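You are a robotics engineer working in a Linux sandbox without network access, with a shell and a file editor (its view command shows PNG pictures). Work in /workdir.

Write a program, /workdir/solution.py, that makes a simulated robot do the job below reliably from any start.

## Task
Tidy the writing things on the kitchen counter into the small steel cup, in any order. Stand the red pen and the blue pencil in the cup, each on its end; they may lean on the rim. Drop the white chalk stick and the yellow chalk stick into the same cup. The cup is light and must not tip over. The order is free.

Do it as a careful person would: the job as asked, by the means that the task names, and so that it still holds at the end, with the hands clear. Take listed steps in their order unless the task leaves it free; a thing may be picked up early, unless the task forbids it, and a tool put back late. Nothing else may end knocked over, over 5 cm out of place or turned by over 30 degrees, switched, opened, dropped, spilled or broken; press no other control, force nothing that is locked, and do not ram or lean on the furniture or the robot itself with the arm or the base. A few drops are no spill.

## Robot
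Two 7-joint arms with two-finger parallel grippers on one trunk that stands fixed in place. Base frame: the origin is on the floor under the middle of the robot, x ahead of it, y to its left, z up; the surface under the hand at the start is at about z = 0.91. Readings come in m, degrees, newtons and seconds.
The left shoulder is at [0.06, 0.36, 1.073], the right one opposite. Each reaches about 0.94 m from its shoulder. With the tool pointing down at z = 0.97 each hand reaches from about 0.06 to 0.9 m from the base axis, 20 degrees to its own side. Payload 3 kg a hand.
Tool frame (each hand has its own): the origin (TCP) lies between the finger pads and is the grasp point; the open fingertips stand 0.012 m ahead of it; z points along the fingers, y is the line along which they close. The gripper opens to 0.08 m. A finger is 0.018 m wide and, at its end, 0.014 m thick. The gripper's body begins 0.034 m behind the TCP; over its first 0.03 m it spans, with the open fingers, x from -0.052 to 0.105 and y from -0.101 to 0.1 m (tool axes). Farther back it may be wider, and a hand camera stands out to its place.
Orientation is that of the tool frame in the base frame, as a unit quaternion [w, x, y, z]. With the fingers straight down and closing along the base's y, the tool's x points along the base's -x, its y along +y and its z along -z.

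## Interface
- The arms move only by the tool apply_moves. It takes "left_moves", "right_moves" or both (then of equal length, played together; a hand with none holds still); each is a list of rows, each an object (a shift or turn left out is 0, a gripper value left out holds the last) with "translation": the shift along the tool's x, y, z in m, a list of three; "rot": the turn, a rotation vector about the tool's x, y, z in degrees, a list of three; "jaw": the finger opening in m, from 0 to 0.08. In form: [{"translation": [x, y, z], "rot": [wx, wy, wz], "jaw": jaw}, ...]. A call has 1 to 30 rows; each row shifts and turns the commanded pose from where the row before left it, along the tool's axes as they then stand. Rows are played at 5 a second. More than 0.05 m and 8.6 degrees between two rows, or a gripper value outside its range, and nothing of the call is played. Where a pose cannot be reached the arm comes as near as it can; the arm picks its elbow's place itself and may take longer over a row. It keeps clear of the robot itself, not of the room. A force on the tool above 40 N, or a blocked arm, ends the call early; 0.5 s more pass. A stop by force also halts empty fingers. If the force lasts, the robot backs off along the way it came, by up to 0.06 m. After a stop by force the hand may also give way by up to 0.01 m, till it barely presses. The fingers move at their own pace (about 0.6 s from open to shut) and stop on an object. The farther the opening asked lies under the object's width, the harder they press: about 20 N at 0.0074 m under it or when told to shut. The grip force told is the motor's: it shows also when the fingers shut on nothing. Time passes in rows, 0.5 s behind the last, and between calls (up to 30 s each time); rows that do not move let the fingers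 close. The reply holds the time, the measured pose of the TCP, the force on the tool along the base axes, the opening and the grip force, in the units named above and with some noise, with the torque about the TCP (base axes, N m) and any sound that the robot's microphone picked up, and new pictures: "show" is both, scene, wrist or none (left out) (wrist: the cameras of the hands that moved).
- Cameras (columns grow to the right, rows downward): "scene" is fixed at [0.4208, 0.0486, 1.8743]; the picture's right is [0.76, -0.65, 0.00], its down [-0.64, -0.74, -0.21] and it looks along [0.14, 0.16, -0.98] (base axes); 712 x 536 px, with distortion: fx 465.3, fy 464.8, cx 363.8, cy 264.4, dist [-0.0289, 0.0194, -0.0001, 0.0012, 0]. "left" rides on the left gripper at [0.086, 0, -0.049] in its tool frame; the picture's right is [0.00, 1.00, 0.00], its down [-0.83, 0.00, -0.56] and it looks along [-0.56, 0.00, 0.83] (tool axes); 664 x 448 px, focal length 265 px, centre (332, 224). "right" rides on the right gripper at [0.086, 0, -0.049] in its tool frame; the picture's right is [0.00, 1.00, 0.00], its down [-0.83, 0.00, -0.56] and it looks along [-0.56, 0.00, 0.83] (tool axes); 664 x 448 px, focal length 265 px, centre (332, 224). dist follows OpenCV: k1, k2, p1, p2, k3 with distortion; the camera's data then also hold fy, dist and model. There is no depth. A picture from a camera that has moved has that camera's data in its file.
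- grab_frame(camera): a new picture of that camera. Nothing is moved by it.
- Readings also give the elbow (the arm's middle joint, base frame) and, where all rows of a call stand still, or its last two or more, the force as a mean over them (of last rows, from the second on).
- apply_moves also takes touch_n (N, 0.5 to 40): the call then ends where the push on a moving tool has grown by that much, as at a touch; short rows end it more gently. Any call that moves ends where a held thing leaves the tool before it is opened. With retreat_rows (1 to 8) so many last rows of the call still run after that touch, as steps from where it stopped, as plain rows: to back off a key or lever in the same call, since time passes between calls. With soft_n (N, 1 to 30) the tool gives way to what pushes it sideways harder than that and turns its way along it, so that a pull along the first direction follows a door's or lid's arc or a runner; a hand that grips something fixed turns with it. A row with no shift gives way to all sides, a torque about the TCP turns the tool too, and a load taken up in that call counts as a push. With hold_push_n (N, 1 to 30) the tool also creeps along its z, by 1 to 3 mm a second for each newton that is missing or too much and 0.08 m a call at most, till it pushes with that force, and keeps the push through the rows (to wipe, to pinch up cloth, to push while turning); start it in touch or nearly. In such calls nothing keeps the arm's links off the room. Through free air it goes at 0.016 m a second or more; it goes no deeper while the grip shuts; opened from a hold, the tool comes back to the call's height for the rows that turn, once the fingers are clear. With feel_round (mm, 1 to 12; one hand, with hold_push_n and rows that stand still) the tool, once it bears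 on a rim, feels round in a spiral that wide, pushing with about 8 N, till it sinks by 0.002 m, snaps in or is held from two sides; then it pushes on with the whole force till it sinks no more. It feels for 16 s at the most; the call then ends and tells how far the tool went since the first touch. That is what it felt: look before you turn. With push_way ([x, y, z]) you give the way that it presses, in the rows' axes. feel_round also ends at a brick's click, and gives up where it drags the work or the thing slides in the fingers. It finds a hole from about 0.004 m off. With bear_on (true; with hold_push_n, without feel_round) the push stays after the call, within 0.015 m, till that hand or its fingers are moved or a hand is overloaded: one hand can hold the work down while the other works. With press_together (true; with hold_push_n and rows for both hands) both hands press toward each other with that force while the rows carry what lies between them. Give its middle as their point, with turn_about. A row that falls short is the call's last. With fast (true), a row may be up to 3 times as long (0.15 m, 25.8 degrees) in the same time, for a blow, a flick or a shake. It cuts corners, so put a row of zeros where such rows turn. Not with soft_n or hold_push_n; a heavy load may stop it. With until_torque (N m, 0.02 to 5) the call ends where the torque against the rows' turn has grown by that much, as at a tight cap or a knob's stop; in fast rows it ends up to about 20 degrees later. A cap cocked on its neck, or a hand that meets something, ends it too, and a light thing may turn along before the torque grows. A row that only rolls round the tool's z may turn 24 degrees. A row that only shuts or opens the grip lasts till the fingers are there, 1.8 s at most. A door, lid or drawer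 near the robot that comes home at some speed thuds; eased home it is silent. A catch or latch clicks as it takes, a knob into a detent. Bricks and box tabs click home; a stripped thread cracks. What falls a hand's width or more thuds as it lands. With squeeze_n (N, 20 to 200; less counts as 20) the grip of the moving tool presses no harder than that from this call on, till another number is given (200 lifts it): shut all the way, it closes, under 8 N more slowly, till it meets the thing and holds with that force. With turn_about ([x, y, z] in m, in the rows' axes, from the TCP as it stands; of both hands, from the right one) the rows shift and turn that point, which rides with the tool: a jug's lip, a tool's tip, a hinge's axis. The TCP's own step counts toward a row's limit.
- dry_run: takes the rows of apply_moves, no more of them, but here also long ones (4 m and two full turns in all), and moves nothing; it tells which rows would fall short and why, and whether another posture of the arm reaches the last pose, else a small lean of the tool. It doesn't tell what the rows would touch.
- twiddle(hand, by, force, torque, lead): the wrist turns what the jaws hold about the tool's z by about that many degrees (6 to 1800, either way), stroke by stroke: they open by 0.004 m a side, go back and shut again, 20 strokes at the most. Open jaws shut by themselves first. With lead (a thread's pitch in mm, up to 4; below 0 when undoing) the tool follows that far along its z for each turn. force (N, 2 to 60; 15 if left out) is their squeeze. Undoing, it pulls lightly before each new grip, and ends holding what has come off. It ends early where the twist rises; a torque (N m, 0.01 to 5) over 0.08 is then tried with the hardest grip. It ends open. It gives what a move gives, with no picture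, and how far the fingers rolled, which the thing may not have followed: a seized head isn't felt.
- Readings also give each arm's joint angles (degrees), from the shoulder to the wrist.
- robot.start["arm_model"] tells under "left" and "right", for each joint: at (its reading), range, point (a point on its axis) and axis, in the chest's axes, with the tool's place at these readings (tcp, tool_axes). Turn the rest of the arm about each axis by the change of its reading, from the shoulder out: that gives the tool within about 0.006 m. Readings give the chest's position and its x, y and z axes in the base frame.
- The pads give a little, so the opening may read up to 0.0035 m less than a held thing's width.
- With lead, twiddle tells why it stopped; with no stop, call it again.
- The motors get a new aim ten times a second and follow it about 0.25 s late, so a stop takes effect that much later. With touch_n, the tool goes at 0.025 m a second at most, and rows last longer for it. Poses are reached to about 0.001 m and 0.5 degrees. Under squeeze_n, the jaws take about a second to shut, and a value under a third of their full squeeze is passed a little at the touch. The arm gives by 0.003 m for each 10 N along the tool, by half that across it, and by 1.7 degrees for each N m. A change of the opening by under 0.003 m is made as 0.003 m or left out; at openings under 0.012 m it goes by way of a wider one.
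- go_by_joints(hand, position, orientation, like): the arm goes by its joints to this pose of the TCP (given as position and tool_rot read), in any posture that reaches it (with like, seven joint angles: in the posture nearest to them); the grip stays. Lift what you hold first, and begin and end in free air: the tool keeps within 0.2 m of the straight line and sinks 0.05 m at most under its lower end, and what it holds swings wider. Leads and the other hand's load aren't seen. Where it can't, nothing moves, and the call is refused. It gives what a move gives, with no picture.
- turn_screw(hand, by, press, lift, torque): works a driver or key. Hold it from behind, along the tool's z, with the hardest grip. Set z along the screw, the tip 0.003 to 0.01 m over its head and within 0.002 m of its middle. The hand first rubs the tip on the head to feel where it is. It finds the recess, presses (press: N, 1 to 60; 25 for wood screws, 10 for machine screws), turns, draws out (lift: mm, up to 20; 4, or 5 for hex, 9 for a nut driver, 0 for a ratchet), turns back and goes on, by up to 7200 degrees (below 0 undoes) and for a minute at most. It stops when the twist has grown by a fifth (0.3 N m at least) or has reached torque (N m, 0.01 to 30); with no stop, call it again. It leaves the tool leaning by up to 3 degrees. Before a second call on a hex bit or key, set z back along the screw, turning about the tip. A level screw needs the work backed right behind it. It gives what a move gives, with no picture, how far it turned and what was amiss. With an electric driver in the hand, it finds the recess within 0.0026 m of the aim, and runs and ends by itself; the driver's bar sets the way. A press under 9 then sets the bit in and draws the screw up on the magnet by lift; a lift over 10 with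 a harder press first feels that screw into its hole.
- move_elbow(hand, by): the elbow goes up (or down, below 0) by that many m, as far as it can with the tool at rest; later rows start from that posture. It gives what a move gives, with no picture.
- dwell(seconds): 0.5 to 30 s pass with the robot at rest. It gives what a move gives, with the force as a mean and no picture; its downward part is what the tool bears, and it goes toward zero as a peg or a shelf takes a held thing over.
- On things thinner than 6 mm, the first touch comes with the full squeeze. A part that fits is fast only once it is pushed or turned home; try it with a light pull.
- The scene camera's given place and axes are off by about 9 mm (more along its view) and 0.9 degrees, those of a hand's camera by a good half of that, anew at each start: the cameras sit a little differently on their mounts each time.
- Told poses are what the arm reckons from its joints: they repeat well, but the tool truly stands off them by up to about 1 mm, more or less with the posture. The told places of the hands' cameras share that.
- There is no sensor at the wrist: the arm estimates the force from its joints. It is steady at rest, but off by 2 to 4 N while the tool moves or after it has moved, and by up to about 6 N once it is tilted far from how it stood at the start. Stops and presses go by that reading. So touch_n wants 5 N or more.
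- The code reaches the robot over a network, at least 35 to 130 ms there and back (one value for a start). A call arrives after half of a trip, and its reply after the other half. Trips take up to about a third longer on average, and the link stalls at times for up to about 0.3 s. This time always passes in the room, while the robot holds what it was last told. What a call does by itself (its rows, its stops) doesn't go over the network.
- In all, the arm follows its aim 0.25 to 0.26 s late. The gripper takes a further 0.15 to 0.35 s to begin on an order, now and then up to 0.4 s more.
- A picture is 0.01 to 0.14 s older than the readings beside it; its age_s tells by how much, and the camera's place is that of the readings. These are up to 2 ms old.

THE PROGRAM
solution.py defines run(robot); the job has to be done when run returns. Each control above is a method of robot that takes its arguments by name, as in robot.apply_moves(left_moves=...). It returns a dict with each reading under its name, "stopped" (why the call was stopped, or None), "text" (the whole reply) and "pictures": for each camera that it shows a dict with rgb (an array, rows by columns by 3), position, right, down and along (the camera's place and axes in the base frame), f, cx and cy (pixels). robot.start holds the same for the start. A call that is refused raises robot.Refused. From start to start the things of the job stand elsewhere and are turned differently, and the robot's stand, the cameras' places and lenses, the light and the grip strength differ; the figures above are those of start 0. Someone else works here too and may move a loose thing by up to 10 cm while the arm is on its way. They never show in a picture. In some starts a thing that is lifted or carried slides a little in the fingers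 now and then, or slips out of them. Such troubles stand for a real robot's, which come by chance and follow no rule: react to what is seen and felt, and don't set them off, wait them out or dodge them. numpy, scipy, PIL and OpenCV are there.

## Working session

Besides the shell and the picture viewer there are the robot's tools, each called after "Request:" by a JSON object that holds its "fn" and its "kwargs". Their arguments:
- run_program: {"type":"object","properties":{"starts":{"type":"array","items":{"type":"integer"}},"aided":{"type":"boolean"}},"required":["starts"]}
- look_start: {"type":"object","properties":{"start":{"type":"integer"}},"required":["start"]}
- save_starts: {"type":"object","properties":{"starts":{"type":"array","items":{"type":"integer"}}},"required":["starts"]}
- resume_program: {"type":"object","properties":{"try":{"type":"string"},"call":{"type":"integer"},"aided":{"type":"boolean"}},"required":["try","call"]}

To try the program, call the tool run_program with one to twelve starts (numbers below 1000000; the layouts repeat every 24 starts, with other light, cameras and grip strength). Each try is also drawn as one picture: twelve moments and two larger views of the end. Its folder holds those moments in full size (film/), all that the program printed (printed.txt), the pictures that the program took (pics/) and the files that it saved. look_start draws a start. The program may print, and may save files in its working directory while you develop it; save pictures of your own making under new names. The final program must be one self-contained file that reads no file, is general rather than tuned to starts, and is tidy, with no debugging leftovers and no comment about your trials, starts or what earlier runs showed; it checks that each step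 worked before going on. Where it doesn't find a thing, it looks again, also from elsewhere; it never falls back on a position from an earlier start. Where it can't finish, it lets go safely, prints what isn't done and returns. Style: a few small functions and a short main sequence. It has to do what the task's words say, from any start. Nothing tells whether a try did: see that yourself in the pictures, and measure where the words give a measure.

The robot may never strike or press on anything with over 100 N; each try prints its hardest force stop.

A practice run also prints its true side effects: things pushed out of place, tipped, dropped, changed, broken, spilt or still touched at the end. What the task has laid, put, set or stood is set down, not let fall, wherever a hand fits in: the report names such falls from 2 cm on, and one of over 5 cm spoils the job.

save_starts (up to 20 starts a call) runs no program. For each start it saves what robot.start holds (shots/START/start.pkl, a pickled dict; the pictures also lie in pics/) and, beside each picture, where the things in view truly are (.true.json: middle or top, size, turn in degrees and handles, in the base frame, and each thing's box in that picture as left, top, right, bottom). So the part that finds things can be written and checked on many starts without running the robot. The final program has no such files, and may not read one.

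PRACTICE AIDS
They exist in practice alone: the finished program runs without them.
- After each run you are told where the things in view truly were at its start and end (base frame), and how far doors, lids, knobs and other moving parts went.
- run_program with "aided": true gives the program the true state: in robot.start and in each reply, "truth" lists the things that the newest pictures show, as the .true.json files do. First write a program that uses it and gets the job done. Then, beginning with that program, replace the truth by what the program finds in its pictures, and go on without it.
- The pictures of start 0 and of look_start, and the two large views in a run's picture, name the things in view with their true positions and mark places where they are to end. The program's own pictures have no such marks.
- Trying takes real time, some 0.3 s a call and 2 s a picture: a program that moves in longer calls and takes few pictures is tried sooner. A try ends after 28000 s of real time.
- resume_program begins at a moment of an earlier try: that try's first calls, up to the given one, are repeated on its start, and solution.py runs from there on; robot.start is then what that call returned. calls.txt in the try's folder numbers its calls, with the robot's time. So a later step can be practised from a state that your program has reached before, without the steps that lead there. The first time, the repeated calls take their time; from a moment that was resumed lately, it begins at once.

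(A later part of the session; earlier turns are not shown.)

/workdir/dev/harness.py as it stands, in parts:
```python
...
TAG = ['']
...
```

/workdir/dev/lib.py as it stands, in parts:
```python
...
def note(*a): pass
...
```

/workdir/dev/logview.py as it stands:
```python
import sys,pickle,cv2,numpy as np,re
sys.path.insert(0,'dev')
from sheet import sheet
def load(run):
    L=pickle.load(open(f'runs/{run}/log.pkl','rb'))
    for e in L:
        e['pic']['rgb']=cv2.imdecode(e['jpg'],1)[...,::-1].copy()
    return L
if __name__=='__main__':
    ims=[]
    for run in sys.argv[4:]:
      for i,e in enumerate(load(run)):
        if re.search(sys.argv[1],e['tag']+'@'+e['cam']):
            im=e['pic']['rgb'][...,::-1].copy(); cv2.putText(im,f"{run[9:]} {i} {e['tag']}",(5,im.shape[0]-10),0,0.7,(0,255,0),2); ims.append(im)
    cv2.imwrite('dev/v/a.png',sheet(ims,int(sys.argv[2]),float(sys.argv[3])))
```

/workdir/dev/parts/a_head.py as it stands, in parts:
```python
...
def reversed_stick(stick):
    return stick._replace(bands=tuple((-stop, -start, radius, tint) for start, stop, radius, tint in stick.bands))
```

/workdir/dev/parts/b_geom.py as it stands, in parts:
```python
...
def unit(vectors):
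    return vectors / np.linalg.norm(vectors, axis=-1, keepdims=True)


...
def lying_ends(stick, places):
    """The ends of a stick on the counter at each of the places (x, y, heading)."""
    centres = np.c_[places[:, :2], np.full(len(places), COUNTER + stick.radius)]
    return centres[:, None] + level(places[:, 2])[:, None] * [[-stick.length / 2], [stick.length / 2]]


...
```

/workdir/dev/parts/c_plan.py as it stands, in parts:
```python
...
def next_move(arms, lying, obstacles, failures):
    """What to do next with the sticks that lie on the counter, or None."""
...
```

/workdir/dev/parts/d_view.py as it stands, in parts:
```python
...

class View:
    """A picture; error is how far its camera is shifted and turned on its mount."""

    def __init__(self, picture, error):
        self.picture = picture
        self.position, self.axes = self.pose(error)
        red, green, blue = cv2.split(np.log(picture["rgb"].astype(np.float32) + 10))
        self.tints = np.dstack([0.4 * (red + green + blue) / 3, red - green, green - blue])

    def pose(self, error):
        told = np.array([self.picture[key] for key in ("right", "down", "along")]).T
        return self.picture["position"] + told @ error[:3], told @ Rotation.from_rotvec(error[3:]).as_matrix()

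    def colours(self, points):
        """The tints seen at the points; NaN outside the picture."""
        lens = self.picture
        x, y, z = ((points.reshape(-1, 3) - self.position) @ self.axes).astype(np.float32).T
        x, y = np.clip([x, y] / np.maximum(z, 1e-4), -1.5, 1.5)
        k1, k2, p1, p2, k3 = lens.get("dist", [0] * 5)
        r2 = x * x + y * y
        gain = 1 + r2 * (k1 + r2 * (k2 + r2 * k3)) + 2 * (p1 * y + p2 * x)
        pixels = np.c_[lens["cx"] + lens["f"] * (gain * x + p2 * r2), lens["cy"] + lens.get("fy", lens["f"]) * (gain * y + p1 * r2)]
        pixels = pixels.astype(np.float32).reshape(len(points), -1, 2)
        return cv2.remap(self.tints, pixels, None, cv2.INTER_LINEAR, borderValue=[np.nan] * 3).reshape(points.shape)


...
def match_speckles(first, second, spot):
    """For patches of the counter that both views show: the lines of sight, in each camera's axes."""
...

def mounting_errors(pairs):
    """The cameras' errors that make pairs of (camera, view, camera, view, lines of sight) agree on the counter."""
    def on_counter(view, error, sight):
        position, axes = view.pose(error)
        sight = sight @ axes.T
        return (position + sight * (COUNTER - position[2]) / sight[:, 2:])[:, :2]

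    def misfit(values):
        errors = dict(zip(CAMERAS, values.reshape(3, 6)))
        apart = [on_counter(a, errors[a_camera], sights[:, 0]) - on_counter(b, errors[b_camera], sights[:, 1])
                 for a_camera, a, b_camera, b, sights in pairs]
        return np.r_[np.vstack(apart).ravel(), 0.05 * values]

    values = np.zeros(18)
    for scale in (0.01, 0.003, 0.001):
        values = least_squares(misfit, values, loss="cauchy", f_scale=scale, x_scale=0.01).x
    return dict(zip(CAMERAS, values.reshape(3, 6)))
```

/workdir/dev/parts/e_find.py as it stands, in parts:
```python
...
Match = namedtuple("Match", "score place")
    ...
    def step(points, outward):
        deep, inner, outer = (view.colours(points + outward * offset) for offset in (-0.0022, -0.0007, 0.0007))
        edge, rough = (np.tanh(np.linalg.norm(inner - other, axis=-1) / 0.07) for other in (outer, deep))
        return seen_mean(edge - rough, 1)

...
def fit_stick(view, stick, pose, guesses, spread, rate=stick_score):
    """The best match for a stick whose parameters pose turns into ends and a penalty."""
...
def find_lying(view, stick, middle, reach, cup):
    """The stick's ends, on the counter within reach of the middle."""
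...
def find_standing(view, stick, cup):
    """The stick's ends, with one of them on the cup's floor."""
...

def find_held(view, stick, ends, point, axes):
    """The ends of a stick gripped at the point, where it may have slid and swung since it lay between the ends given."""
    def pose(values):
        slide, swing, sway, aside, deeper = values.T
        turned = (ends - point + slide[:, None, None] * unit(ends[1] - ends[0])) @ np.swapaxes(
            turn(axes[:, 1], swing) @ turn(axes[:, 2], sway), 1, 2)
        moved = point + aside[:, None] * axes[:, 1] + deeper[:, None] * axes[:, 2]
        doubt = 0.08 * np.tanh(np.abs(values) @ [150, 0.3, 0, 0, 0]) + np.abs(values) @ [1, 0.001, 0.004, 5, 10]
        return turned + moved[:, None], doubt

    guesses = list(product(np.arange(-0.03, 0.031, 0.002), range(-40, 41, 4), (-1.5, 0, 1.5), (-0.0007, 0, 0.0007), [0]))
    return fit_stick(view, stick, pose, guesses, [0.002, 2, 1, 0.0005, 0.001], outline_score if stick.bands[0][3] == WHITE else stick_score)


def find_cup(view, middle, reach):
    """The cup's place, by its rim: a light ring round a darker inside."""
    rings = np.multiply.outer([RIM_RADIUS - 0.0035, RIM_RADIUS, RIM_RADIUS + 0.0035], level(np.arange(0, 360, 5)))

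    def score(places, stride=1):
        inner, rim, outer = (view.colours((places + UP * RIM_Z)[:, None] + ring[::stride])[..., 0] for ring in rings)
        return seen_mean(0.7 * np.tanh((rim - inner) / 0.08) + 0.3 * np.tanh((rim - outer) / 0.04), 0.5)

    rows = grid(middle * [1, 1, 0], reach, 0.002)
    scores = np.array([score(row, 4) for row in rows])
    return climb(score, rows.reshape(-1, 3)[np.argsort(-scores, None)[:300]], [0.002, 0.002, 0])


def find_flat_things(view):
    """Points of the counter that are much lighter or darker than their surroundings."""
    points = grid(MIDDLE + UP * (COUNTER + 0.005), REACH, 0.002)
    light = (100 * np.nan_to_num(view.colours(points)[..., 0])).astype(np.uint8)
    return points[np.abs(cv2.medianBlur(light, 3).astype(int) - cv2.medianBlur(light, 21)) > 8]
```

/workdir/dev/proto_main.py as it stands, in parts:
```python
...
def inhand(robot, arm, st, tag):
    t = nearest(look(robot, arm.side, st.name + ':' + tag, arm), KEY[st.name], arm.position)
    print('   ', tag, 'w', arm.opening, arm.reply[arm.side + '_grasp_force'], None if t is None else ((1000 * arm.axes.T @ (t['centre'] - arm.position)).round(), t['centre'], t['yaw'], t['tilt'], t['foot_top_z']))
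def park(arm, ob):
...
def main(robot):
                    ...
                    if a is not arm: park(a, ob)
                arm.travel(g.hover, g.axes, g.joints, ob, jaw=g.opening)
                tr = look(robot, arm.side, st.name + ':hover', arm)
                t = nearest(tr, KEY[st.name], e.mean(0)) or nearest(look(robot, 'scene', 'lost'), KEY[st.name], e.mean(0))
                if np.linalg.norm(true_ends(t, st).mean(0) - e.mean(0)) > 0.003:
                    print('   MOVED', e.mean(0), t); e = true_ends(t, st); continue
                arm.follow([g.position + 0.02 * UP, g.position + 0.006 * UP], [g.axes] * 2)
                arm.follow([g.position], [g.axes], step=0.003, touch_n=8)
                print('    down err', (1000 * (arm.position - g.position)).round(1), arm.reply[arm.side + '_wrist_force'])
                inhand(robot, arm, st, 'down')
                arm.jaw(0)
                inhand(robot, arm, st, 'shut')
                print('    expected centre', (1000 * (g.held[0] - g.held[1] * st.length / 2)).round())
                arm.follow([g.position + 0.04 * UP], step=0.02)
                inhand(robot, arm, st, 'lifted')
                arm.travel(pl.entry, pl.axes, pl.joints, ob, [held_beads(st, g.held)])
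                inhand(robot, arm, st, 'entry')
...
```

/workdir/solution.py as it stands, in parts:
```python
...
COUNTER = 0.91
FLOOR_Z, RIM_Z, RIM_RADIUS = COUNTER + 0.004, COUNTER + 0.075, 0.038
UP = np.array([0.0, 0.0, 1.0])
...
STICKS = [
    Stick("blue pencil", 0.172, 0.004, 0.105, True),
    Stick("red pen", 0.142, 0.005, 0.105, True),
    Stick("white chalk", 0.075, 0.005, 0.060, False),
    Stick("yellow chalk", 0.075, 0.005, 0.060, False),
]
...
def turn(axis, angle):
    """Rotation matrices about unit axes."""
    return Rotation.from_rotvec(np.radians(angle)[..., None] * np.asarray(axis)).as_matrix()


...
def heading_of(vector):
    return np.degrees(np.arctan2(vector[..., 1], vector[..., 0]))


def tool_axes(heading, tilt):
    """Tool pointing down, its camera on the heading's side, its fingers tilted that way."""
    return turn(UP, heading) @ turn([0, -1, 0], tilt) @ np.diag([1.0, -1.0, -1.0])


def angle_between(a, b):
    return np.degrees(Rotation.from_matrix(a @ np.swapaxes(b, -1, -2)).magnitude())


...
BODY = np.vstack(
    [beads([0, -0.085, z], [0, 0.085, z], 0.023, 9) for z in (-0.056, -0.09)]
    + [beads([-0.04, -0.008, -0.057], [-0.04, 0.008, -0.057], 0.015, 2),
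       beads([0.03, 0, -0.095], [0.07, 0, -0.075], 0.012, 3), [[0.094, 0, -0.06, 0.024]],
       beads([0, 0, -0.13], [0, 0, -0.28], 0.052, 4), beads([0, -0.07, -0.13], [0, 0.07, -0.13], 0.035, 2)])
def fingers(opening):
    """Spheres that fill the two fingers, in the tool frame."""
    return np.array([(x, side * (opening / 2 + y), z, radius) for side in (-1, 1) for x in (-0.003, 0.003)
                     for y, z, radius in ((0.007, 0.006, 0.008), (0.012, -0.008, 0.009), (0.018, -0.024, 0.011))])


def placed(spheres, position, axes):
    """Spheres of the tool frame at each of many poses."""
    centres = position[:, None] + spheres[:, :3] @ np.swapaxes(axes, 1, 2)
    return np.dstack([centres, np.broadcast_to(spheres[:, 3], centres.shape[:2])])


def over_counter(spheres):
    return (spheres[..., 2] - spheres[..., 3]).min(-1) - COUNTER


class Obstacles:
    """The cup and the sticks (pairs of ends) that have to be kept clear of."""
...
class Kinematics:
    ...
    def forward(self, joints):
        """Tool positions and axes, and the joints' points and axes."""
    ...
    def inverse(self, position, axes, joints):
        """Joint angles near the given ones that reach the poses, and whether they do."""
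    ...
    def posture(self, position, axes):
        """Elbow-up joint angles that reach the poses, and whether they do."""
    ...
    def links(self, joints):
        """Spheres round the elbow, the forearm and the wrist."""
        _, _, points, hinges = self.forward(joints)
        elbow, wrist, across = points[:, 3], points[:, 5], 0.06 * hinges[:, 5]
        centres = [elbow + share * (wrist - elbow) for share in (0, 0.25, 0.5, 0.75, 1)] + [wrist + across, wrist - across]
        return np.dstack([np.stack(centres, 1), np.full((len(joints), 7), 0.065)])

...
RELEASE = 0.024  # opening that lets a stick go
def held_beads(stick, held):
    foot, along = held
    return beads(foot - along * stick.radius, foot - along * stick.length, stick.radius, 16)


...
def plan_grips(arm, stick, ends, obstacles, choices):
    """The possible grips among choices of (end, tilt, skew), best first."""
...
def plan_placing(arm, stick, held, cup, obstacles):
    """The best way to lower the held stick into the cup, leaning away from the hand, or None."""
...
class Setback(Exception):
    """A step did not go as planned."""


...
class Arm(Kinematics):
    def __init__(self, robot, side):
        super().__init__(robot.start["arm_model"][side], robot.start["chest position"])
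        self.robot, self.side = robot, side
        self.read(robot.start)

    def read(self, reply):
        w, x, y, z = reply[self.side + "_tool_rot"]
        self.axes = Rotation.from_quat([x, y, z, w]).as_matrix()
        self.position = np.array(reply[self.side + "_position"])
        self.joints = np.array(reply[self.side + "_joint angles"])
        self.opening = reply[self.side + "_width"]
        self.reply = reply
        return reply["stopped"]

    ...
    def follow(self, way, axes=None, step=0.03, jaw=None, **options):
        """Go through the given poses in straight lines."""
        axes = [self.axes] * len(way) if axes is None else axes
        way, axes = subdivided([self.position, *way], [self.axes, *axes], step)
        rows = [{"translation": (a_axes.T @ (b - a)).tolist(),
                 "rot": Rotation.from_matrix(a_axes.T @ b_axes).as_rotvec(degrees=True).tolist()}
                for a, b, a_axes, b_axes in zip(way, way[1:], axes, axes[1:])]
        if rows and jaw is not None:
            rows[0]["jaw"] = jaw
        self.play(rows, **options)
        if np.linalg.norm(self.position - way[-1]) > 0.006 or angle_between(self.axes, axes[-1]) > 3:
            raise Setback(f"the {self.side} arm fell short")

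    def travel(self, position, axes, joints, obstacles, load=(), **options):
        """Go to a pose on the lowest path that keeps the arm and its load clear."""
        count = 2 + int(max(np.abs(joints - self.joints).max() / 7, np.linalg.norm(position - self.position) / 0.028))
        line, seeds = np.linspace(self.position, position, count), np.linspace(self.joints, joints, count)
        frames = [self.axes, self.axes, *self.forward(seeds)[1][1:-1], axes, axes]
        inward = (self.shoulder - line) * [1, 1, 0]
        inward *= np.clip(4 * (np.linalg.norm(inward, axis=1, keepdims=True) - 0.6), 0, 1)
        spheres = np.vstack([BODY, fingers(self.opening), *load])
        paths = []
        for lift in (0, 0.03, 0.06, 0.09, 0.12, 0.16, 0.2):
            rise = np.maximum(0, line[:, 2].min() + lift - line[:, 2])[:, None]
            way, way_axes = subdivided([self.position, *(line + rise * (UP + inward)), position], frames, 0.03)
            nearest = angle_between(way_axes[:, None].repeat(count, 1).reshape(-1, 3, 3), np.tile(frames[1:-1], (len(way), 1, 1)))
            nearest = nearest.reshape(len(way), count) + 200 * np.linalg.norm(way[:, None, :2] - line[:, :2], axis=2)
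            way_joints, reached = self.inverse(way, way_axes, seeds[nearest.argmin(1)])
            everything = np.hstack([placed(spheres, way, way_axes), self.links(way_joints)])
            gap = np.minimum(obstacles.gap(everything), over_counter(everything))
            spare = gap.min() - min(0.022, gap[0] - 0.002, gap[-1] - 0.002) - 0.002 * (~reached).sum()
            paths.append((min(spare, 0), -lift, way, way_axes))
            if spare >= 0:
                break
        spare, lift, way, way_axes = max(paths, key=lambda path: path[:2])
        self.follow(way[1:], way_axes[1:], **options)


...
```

```bash
cd /workdir; python3 - <<'EOF'
s=open('dev/parts/d_view.py').read()
s=s.replace('''class View:
    """A picture; error is how far its camera is shifted and turned on its mount."""

    def __init__(self, picture, error):
        self.picture = picture
''','''class Camera:
    """error is how far the camera is shifted and turned on its mount."""

    def __init__(self, robot, name):
        self.robot, self.name, self.error = robot, name, np.zeros(6)

    def look(self):
        return View(self.robot.grab_frame(camera=self.name)["pictures"][self.name], self.error, self)


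class View:
    def __init__(self, picture, error, camera=None):
        self.picture, self.camera = picture, camera
''')
i=s.index('def mounting_errors')
s=s[:i]+'''def fit_mounts(cameras, pairs):
    """Set the cameras' errors so that pairs of (view, view, lines of sight) agree on the counter."""
    def on_counter(view, values, sight):
        position, axes = view.pose(values.reshape(-1, 6)[cameras.index(view.camera)])
        sight = sight @ axes.T
        return (position + sight * (COUNTER - position[2]) / sight[:, 2:])[:, :2]

    def misfit(values):
        apart = [on_counter(a, values, sights[:, 0]) - on_counter(b, values, sights[:, 1]) for a, b, sights in pairs]
        return np.r_[np.vstack(apart).ravel(), 0.05 * values]

    values = np.zeros(6 * len(cameras))
    for scale in (0.01, 0.003, 0.001):
        values = least_squares(misfit, values, loss="cauchy", f_scale=scale, x_scale=0.01).x
    for camera, error in zip(cameras, values.reshape(-1, 6)):
        camera.error = error
        note('error', camera.name, (1000 * error[:3]).round(1), np.degrees(error[3:]).round(2), [len(p[2]) for p in pairs] if camera.name == 'scene' else '')  #dev
'''
open('dev/parts/d_view.py','w').write(s)
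s=open('dev/parts/e_find.py').read()
i=s.index('def find_held'); j=s.index('def find_cup')
s=s[:i]+'''def find_held(view, stick, held, position, axes):
    """The held stick's ends in the tool frame: it may have slid and swung since it was between the ends given."""
    along = unit(held[1] - held[0])
    pivot = held[0] + along * (along @ (0.006 * UP - held[0]))

    def pose(values):
        slide, swing, sway, aside, deeper = values.T
        turned = (held - pivot + slide[:, None, None] * along) @ turn([0, 1, 0], swing) @ turn(UP, sway)
        ends = turned + pivot + np.c_[0 * aside, aside, deeper][:, None]
        doubt = 0.08 * np.tanh(np.abs(values) @ [150, 0.3, 0, 0, 0]) + np.abs(values) @ [1, 0.001, 0.004, 5, 10]
        return position + ends @ axes.T, doubt

    guesses = list(product(np.arange(-0.03, 0.031, 0.002), range(-40, 41, 4), (-1.5, 0, 1.5), (-0.0007, 0, 0.0007), [0]))
    rate = outline_score if stick.bands[0][3] == WHITE else stick_score
    score, ends = fit_stick(view, stick, pose, guesses, [0.002, 2, 1, 0.0005, 0.001], rate)
    return Match(score, (ends - position) @ axes)


def still_there(view, stick, ends):
    """Whether the stick lies between the ends given, give or take a few millimetres."""
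    start = np.r_[ends.mean(0)[:2], heading_of(ends[1] - ends[0])]
    match = fit_stick(view, stick, lambda values: (lying_ends(stick, values), 0), [start] * 10, [0.002, 0.002, 1])
    note('still', stick.name, round(match.score, 2), (1000 * np.linalg.norm(match.place - ends, axis=1)).round(1))  #dev
    return match.score > 0.8 * stick.sure and np.linalg.norm(match.place - ends, axis=1).max() < 0.007


'''+s[j:]
open('dev/parts/e_find.py','w').write(s)
EOF
cat > dev/parts/f_arm.py <<'EOF'


# ---------------------------------------------------------------- motion

class Setback(Exception):
    """A step did not go as planned."""


def rows_along(way, frames, step):
    """Rows for a path through the poses, no longer than the step."""
    rows = []
    for a, b, a_axes, b_axes in zip(way, way[1:], frames, frames[1:]):
        twist = Rotation.from_matrix(a_axes.T @ b_axes).as_rotvec(degrees=True)
        count = int(np.ceil(max(np.linalg.norm(b - a) / step, np.linalg.norm(twist) / 8)))
        for done in range(count):
            axes = a_axes @ Rotation.from_rotvec(twist * done / count, degrees=True).as_matrix()
            rows.append({"translation": ((b - a) @ axes / count).tolist(), "rot": (twist / count).tolist()})
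    return rows


class Arm(Kinematics):
    def __init__(self, robot, side):
        super().__init__(robot.start["arm_model"][side], robot.start["chest position"])
        self.robot, self.side, self.camera = robot, side, Camera(robot, side)
        self.mirror = np.array([1, np.sign(self.shoulder[1]), 1])
        self.read(robot.start)

    def read(self, reply):
        w, x, y, z = reply[self.side + "_tool_rot"]
        self.axes = Rotation.from_quat([x, y, z, w]).as_matrix()
        self.position = np.array(reply[self.side + "_position"])
        self.joints = np.array(reply[self.side + "_joint angles"])
        self.opening = reply[self.side + "_width"]
        self.holding = 0.003 < self.opening < 0.015 and reply[self.side + "_grasp_force"] > 8
        self.force = reply[self.side + '_wrist_force'], reply[self.side + '_grasp_force']  #dev

    def play(self, rows, **options):
        """Play the rows; returns why they were stopped, or None."""
        for first in range(0, len(rows), 30):
            try:
                reply = self.robot.apply_moves(**{self.side + "_moves": rows[first:first + 30]}, **options)
            except self.robot.Refused as refusal:
                return str(refusal)
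            self.read(reply)
            if reply["stopped"]:
                return reply["stopped"]
        return None

    def jaw(self, opening):
        self.play([{"jaw": opening}, {}], squeeze_n=20)

    def follow(self, way, frames=None, step=0.03, slack=0.006, **options):
        """Go through the poses in straight lines; ending further off than the slack is a setback."""
        frames = [self.axes] * len(way) if frames is None else frames
        stopped = self.play(rows_along([self.position, *way], [self.axes, *frames], step) + [{}], **options)
        note('follow', self.side, 'err', (1000 * (self.position - way[-1])).round(1), angle_between(self.axes, frames[-1]).round(1), 'w', self.opening, self.force, self.joints.round())  #dev
        if np.linalg.norm(self.position - way[-1]) > slack or angle_between(self.axes, frames[-1]) > 4:
            raise Setback(f"the {self.side} arm stopped short: {stopped or 'out of reach'}")

    def travel(self, position, axes, joints, obstacles, load=()):
        """Go to a pose on the lowest path that keeps the arm and its load clear."""
        count = 3 + int(max(np.abs(joints - self.joints).max() / 7, np.linalg.norm(position - self.position) / 0.025))
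        steps, lifts = np.arange(count), np.arange(22)
        seeds = np.linspace(self.joints, joints, count).repeat(len(lifts), 0)
        wanted = np.linspace(self.position, position, count)[:, None] + 0.01 * lifts[:, None] * UP
        postures, _ = self.inverse(wanted.reshape(-1, 3), self.forward(seeds)[1], seeds)
        way, frames = self.forward(postures)[:2]
        spheres = np.hstack([placed(np.vstack([BODY, fingers(self.opening), *load]), way, frames), self.links(postures)])
        gap = np.minimum(obstacles.gap(spheres), over_counter(spheres) - 0.008).reshape(count, -1)
        margin = np.minimum(0.022, np.minimum(gap[0, 0] + 0.02 * steps, gap[-1, 0] + 0.007 * steps[::-1]) - 0.001)
        needed = ((gap < margin[:, None]) * np.minimum(lifts + 1, lifts[-1])).max(1)
        needed = (needed - 2 * np.maximum(0, np.abs(steps[:, None] - steps) - 1)).max(1)
        chosen = steps * len(lifts) + needed
        note('travel', needed, 'to', joints.round())  #dev
        self.follow([*way[chosen], position], [*frames[chosen], axes], step=0.04)

    def hover(self, position, heading, tilt, obstacles):
        """Go to a pose given for the left arm, or to its mirror image."""
        position, axes = position * self.mirror, tool_axes(np.array([heading * self.mirror[1]]), np.array([tilt]))
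        if np.linalg.norm(self.position - position) > 0.01:
            self.travel(position, axes[0], self.posture(position[None], axes)[0][0], obstacles)
EOF
cat > dev/parts/g_main.py <<'EOF'


# ---------------------------------------------------------------- looking round

Scene = namedtuple("Scene", "lying standing obstacles")
NOTHING_KNOWN = Obstacles(np.zeros(3), [], np.zeros((1, 3)))
PARKED = (0.32, 0.52, 1.27), 180, 0
LOOKOUTS = [((0.5, 0.3, 1.15), 180, -10), ((0.64, 0.22, 1.13), 240, 25), ((0.64, 0.32, 1.13), 120, 25),
            ((0.55, 0.55, 1.15), 180, 20), ((0.76, 0.4, 1.15), 180, 15), ((0.72, 0.05, 1.15), 180, 15)]


def park(arms, obstacles):
    for arm in arms:
        arm.hover(*PARKED, obstacles)


def look_round(arm, lookouts, obstacles):
    arm.jaw(0.08)
    for lookout in lookouts:
        arm.hover(*lookout, obstacles)
        TAG[0] = 'round'  #dev
        yield arm.camera.look()
    park([arm], obstacles)


def calibrate(arms, overhead):
    """Work out how the cameras sit on their mounts, from views of the same stretches of counter."""
    park(arms, NOTHING_KNOWN)
    above, pairs = overhead.look(), []
    for arm in arms:
        for a, b in combinations([*look_round(arm, LOOKOUTS[:3], NOTHING_KNOWN), above], 2):
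            pairs.append((a, b, match_speckles(a, b, arm.mirror * [0.66, 0.27, COUNTER])))
    fit_mounts([overhead] + [arm.camera for arm in arms], pairs)


def views(arms, overhead, obstacles):
    """The view from above and then, as long as more are asked for, views from the hands."""
    park(arms, obstacles)
    TAG[0] = 'survey'  #dev
    yield overhead.look()
    for arm in arms:
        yield from look_round(arm, LOOKOUTS, obstacles)


def survey(arms, overhead, obstacles, out_of_sight):
    """Find the cup and the sticks. One that is not in view is searched for, unless it is known to be out of sight."""
    for_flat, for_cup, *for_sticks = tee(views(arms, overhead, obstacles), 2 + len(STICKS))
    flat, lying, standing = find_flat_things(next(for_flat)), {}, {}
    cup = next((match.place for match in (find_cup(view, MIDDLE, REACH) for view in for_cup) if match.score > 0.48), None)
    if cup is None:
        raise Setback("the cup is not to be seen")
    note('cup', cup)  #dev
    for stick, stick_views in zip(STICKS, for_sticks):
        for view in stick_views:
            match = find_lying(view, stick, MIDDLE, REACH, cup)
            note('lying', stick.name, round(match.score, 2), match.place.mean(0), heading_of(match.place[1] - match.place[0]).round())  #dev
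            if match.score > stick.sure:
                lying[stick] = match.place
            elif stick.stands and (match := find_standing(view, stick, cup)).score > 0.33:
                standing[stick] = match.place
                note('standing', stick.name, round(match.score, 2), (1000 * (match.place - cup - UP * FLOOR_Z)).round().tolist())  #dev
            if stick in lying or stick in standing or stick.name in out_of_sight:
                break
        else:
            out_of_sight[stick.name] = "not found"
    obstacles = Obstacles(cup, list(standing.values()), np.vstack([flat, *(np.linspace(*ends, 40) for ends in lying.values())]))
    park(arms, obstacles)
    return Scene(lying, standing, obstacles)


# ---------------------------------------------------------------- the steps

def refined(grip, obstacles):
    """The same grip on the stick where the hand's camera now shows it."""
    TAG[0] = grip.stick.name + ':hover'  #dev
    stick, middle = grip.stick, grip.ends.mean(0)
    score, ends = find_lying(grip.arm.camera.look(), stick, middle, stick.length / 2 + 0.03, obstacles.cup)
    note('hover', round(score, 2), (1000 * (ends.mean(0) - middle)).round(1))  #dev
    if (ends[1] - ends[0]) @ (grip.ends[1] - grip.ends[0]) < 0:
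        stick, ends = reversed_stick(stick), ends[::-1]
    grips = plan_grips(grip.arm, stick, [ends], [grip.choice], obstacles)
    if score < stick.sure or np.abs(ends - grip.ends).max() > 0.025 or not grips:
        raise Setback(f"the {stick.name} is not where it was")
    return grips[0]


def lower(grip, short):
    """Go down from above to the grip's pose, or that much short of it, feeling for the counter."""
    goal = grip.position + short * UP
    grip.arm.follow([goal + 0.03 * UP, goal + 0.014 * UP], [grip.axes] * 2)
    grip.arm.follow([goal], [grip.axes], step=0.004, slack=0.003, touch_n=7)


def pick_up(grip, obstacles):
    """Grip the stick; returns the grip as it was taken."""
    arm = grip.arm
    arm.jaw(grip.opening)
    arm.travel(grip.hover, grip.axes, grip.joints, obstacles)
    grip = refined(grip, obstacles)
    try:
        lower(grip, 0)
        TAG[0] = grip.stick.name + ':down'  #dev
        if not still_there(arm.camera.look(), grip.stick, grip.ends):
            raise Setback(f"the {grip.stick.name} is not where it was")
        arm.jaw(0)
        note('shut', arm.opening, arm.force, (1000 * (arm.position - grip.position)).round(1))  #dev
        if not arm.holding:
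            raise Setback(f"the grip missed the {grip.stick.name}")
    except Setback:
        withdraw(grip)
        raise
    return grip


def withdraw(grip):
    grip.arm.jaw(grip.opening)
    grip.arm.follow([grip.arm.position + 0.02 * UP, grip.hover])


def put_down(grip, held, obstacles):
    """Lay the held stick on the counter at the grip's place."""
    grip.arm.travel(grip.position + 0.04 * UP, grip.axes, grip.joints, obstacles, [held_beads(grip.stick, held)])
    try:
        lower(grip, 0.001)
    finally:
        withdraw(grip)


def line_up(grip, overhead, obstacles):
    """Carry the stick to the cup, until the hand's camera shows both where the plan expects them."""
    arm, stick, held = grip.arm, grip.stick, grip.held
    for _ in range(4):
        placing = plan_placing(arm, stick, held, obstacles)
        if not placing:
            break
        note('placing', round(placing.cost, 2), 'foot', (1000 * (placing.position + placing.axes @ held[1] - obstacles.cup - UP * FLOOR_Z)).round(), 'rise', (placing.axes @ unit(held[0] - held[1])).round(2))  #dev
        arm.travel(placing.lookout, placing.axes, placing.joints, obstacles, [held_beads(stick, held)])
        if not arm.holding:
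            raise Setback(f"the {stick.name} slipped out")
        TAG[0] = stick.name + ':lookout'  #dev
        view = arm.camera.look()
        seen, cup = find_held(view, stick, held, arm.position, arm.axes), find_cup(view, obstacles.cup, 0.012)
        note('held', round(seen.score, 2), (1000 * (seen.place - held)).round().tolist(), 'cup', round(cup.score, 2), (1000 * (cup.place - obstacles.cup)).round(1), 'centre', arm.position + arm.axes @ seen.place.mean(0))  #dev
        if cup.score < 0.42:
            cup = max((find_cup(other, obstacles.cup, 0.15) for other in (view, overhead.look())), key=lambda match: match.score)
        if cup.score < 0.42 or seen.score < 0.2:
            break
        shift = cup.place - obstacles.cup
        if np.linalg.norm(shift) < 0.005 and np.linalg.norm(seen.place[1] - held[1]) < 0.005:
            return placing
        held, obstacles = seen.place, obstacles._replace(cup=cup.place, standing=[ends + shift for ends in obstacles.standing])
    raise Setback(f"the {stick.name} could not be lined up with the cup")


def put_in_cup(arm, placing):
    """Lower the stick into the cup, let go and back away."""
    arm.follow([placing.entry], [placing.axes], step=0.02)
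    try:
        arm.follow([placing.position], [placing.axes], step=0.01, slack=0.012, touch_n=7)
    except Setback:
        if arm.holding:
            arm.follow([placing.entry], step=0.02)
            raise
    TAG[0] = 'in'; arm.camera.look()  #dev
    arm.jaw(RELEASE)
    back = arm.position - 0.04 * arm.axes[:, 2]
    arm.follow([back, back + 0.05 * UP + placing.lookout - placing.entry], step=0.02)


def carry_out(move, overhead):
    """Pick the stick up and take it to the cup or to its stop; it is laid back where that fails."""
    grip = pick_up(move.grip, move.obstacles)
    try:
        if move.stop:
            put_down(move.stop, grip.held, move.obstacles)
        else:
            put_in_cup(grip.arm, line_up(grip, overhead, move.obstacles))
    finally:
        if grip.arm.holding:
            put_down(grip, grip.held, move.obstacles)


def tidy(arms, overhead):
    """Move the sticks until none is left that can be moved; returns what is not done."""
    out_of_sight, failures = {}, Counter()
    scene = survey(arms, overhead, NOTHING_KNOWN, out_of_sight)
    for _ in range(20):
        move = next_move(arms, scene.lying, scene.obstacles, failures)
        if not move:
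            break
        name = move.grip.stick.name
        note('MOVE', name, move.grip.arm.side, move.grip.choice, round(move.grip.cost, 1), 'RELAY' if move.stop else '')  #dev
        out_of_sight.pop(name, None)
        try:
            carry_out(move, overhead)
            if not move.stop and not move.grip.stick.stands:
                out_of_sight[name] = "in the cup"
        except Setback as setback:
            print(f"Looking again: {setback}.")
            note('SETBACK', setback, move.grip.arm.position)  #dev
            failures[name, move.grip.arm.side, move.grip.choice] += 1
        scene = survey(arms, overhead, scene.obstacles, out_of_sight)
    return [f"the {stick.name} is " + ("still on the counter" if stick in scene.lying else "not to be seen") for stick in STICKS
            if stick in scene.lying or not (stick in scene.standing or out_of_sight[stick.name] == "in the cup")]


def run(robot):
    arms, overhead = [Arm(robot, "left"), Arm(robot, "right")], Camera(robot, "scene")
    try:
        calibrate(arms, overhead)
        undone = tidy(arms, overhead)
    except Setback as setback:
        undone = [str(setback)]
    print("Not done: " + "; ".join(undone) + "." if undone else "The pen, the pencil and both chalk sticks are in the cup.")
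EOF
sed -i '/^CAMERAS=/d' dev/lib.py; echo "TAG=['']" >> dev/lib.py
cat > dev/build.sh <<'EOF'
#!/bin/sh
# build.sh dev|final
cd /workdir
if [ "$1" = final ]; then cat dev/parts/[a-g]_*.py | grep -v '#dev$' > solution.py; else cat dev/parts/[a-g]_*.py dev/harness.py > solution.py; fi
python3 -c "import ast;ast.parse(open('solution.py').read())"; wc -l solution.py
EOF
chmod +x dev/build.sh; dev/build.sh dev
```

```text
898 solution.py
```

Request:
{"fn": "run_program", "kwargs": {"starts": [0,5,17], "aided": true}}

```text
start 0: the program ran to its end; ended at 202 s after 85 calls; force stops 0; side effects: none; picture: runs/007_start0/film.png
truly, at the start (base frame, m): pen middle [0.614, 0.317, 0.915], turned 5.0 degrees; grinder cup top [0.761, 0.159, 0.914], turned -144.0 degrees; pencil middle [0.544, 0.148, 0.914], turned 167.0 degrees; chalk stick middle [0.616, 0.461, 0.915], turned -157.0 degrees; grounds cup middle [0.761, 0.159, 0.948], turned -144.0 degrees; chalk stick middle [0.485, 0.078, 0.915], turned -40.0 degrees; teaspoon middle [0.7, -0.131, 0.914], turned -90.0 degrees
truly, at the end (base frame, m): pen middle [0.777, 0.151, 0.971], turned 9.0 degrees; grinder cup top [0.761, 0.159, 0.914], turned -144.0 degrees; pencil middle [0.786, 0.162, 0.979], turned -174.0 degrees; chalk stick middle [0.761, 0.173, 0.949], turned 73.0 degrees; grounds cup middle [0.761, 0.159, 0.948], turned -144.0 degrees; chalk stick middle [0.773, 0.175, 0.95], turned -104.0 degrees
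truly, parts that move: kitchen towel drawer slides from 0 (shut) to 413 (open) mm: -0 at the start, -0 to -0 on the way, -0 at the end; silverware drawer slides from 0 (shut) to 413 (open) mm: 0 at the start, 0 to 0 on the way, 0 at the end
The pen, the pencil and both chalk sticks are in the cup.

start 5: the program ran to its end; ended at 227 s after 90 calls; force stops 0; side effects: none; picture: runs/007_start5/film.png
truly, at the start (base frame, m): pen middle [0.785, -0.035, 0.915], turned -3.0 degrees; grinder cup top [0.698, 0.132, 0.914], turned -24.0 degrees; pencil middle [0.556, -0.456, 0.914], turned -113.0 degrees; chalk stick middle [0.495, -0.176, 0.915], turned 104.0 degrees; grounds cup middle [0.698, 0.132, 0.948], turned -24.0 degrees; chalk stick middle [0.62, -0.064, 0.915], turned 106.0 degrees
truly, at the end (base frame, m): pen middle [0.71, 0.141, 0.97], turned -172.0 degrees; grinder cup top [0.698, 0.132, 0.914], turned -24.0 degrees; pencil middle [0.723, 0.135, 0.979], turned -171.0 degrees; chalk stick middle [0.695, 0.122, 0.948], turned 164.0 degrees; grounds cup middle [0.698, 0.132, 0.948], turned -24.0 degrees; chalk stick middle [0.709, 0.12, 0.949], turned -90.0 degrees
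truly, parts that move: kitchen towel drawer slides from 0 (shut) to 413 (open) mm: -0 at the start, -0 to -0 on the way, -0 at the end; silverware drawer slides from 0 (shut) to 413 (open) mm: 0 at the start, 0 to 0 on the way, 0 at the end
The pen, the pencil and both chalk sticks are in the cup.

start 17: the program ran to its end; ended at 290 s after 115 calls; force stops 1, the hardest at 60 N; side effects: none; picture: runs/007_start17/film.png
truly, at the start (base frame, m): pen middle [0.635, 0.066, 0.915], turned -5.0 degrees; grinder cup top [0.542, 0.198, 0.914], turned -88.0 degrees; pencil middle [0.452, -0.213, 0.914], turned 119.0 degrees; chalk stick middle [0.627, 0.244, 0.915], turned 10.0 degrees; grounds cup middle [0.542, 0.198, 0.948], turned -88.0 degrees; chalk stick middle [0.458, -0.081, 0.915], turned -35.0 degrees; teaspoon middle [0.597, -0.3, 0.914], turned -90.0 degrees
truly, at the end (base frame, m): pen middle [0.555, 0.216, 0.968], turned -133.0 degrees; grinder cup top [0.542, 0.209, 0.914], turned -81.0 degrees; pencil middle [0.557, 0.23, 0.98], turned -132.0 degrees; chalk stick middle [0.532, 0.216, 0.949], turned 130.0 degrees; grounds cup middle [0.542, 0.209, 0.948], turned -81.0 degrees; chalk stick middle [0.534, 0.227, 0.947], turned -63.0 degrees
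Looking again: the left arm stopped short: stopped in row 7 (left hand): the force on the tool passed its limit at 60 N (the readings are from after the stop); the commanded pose is now the measured one.
Looking again: the left arm stopped short: out of reach.
The pen, the pencil and both chalk sticks are in the cup.
```

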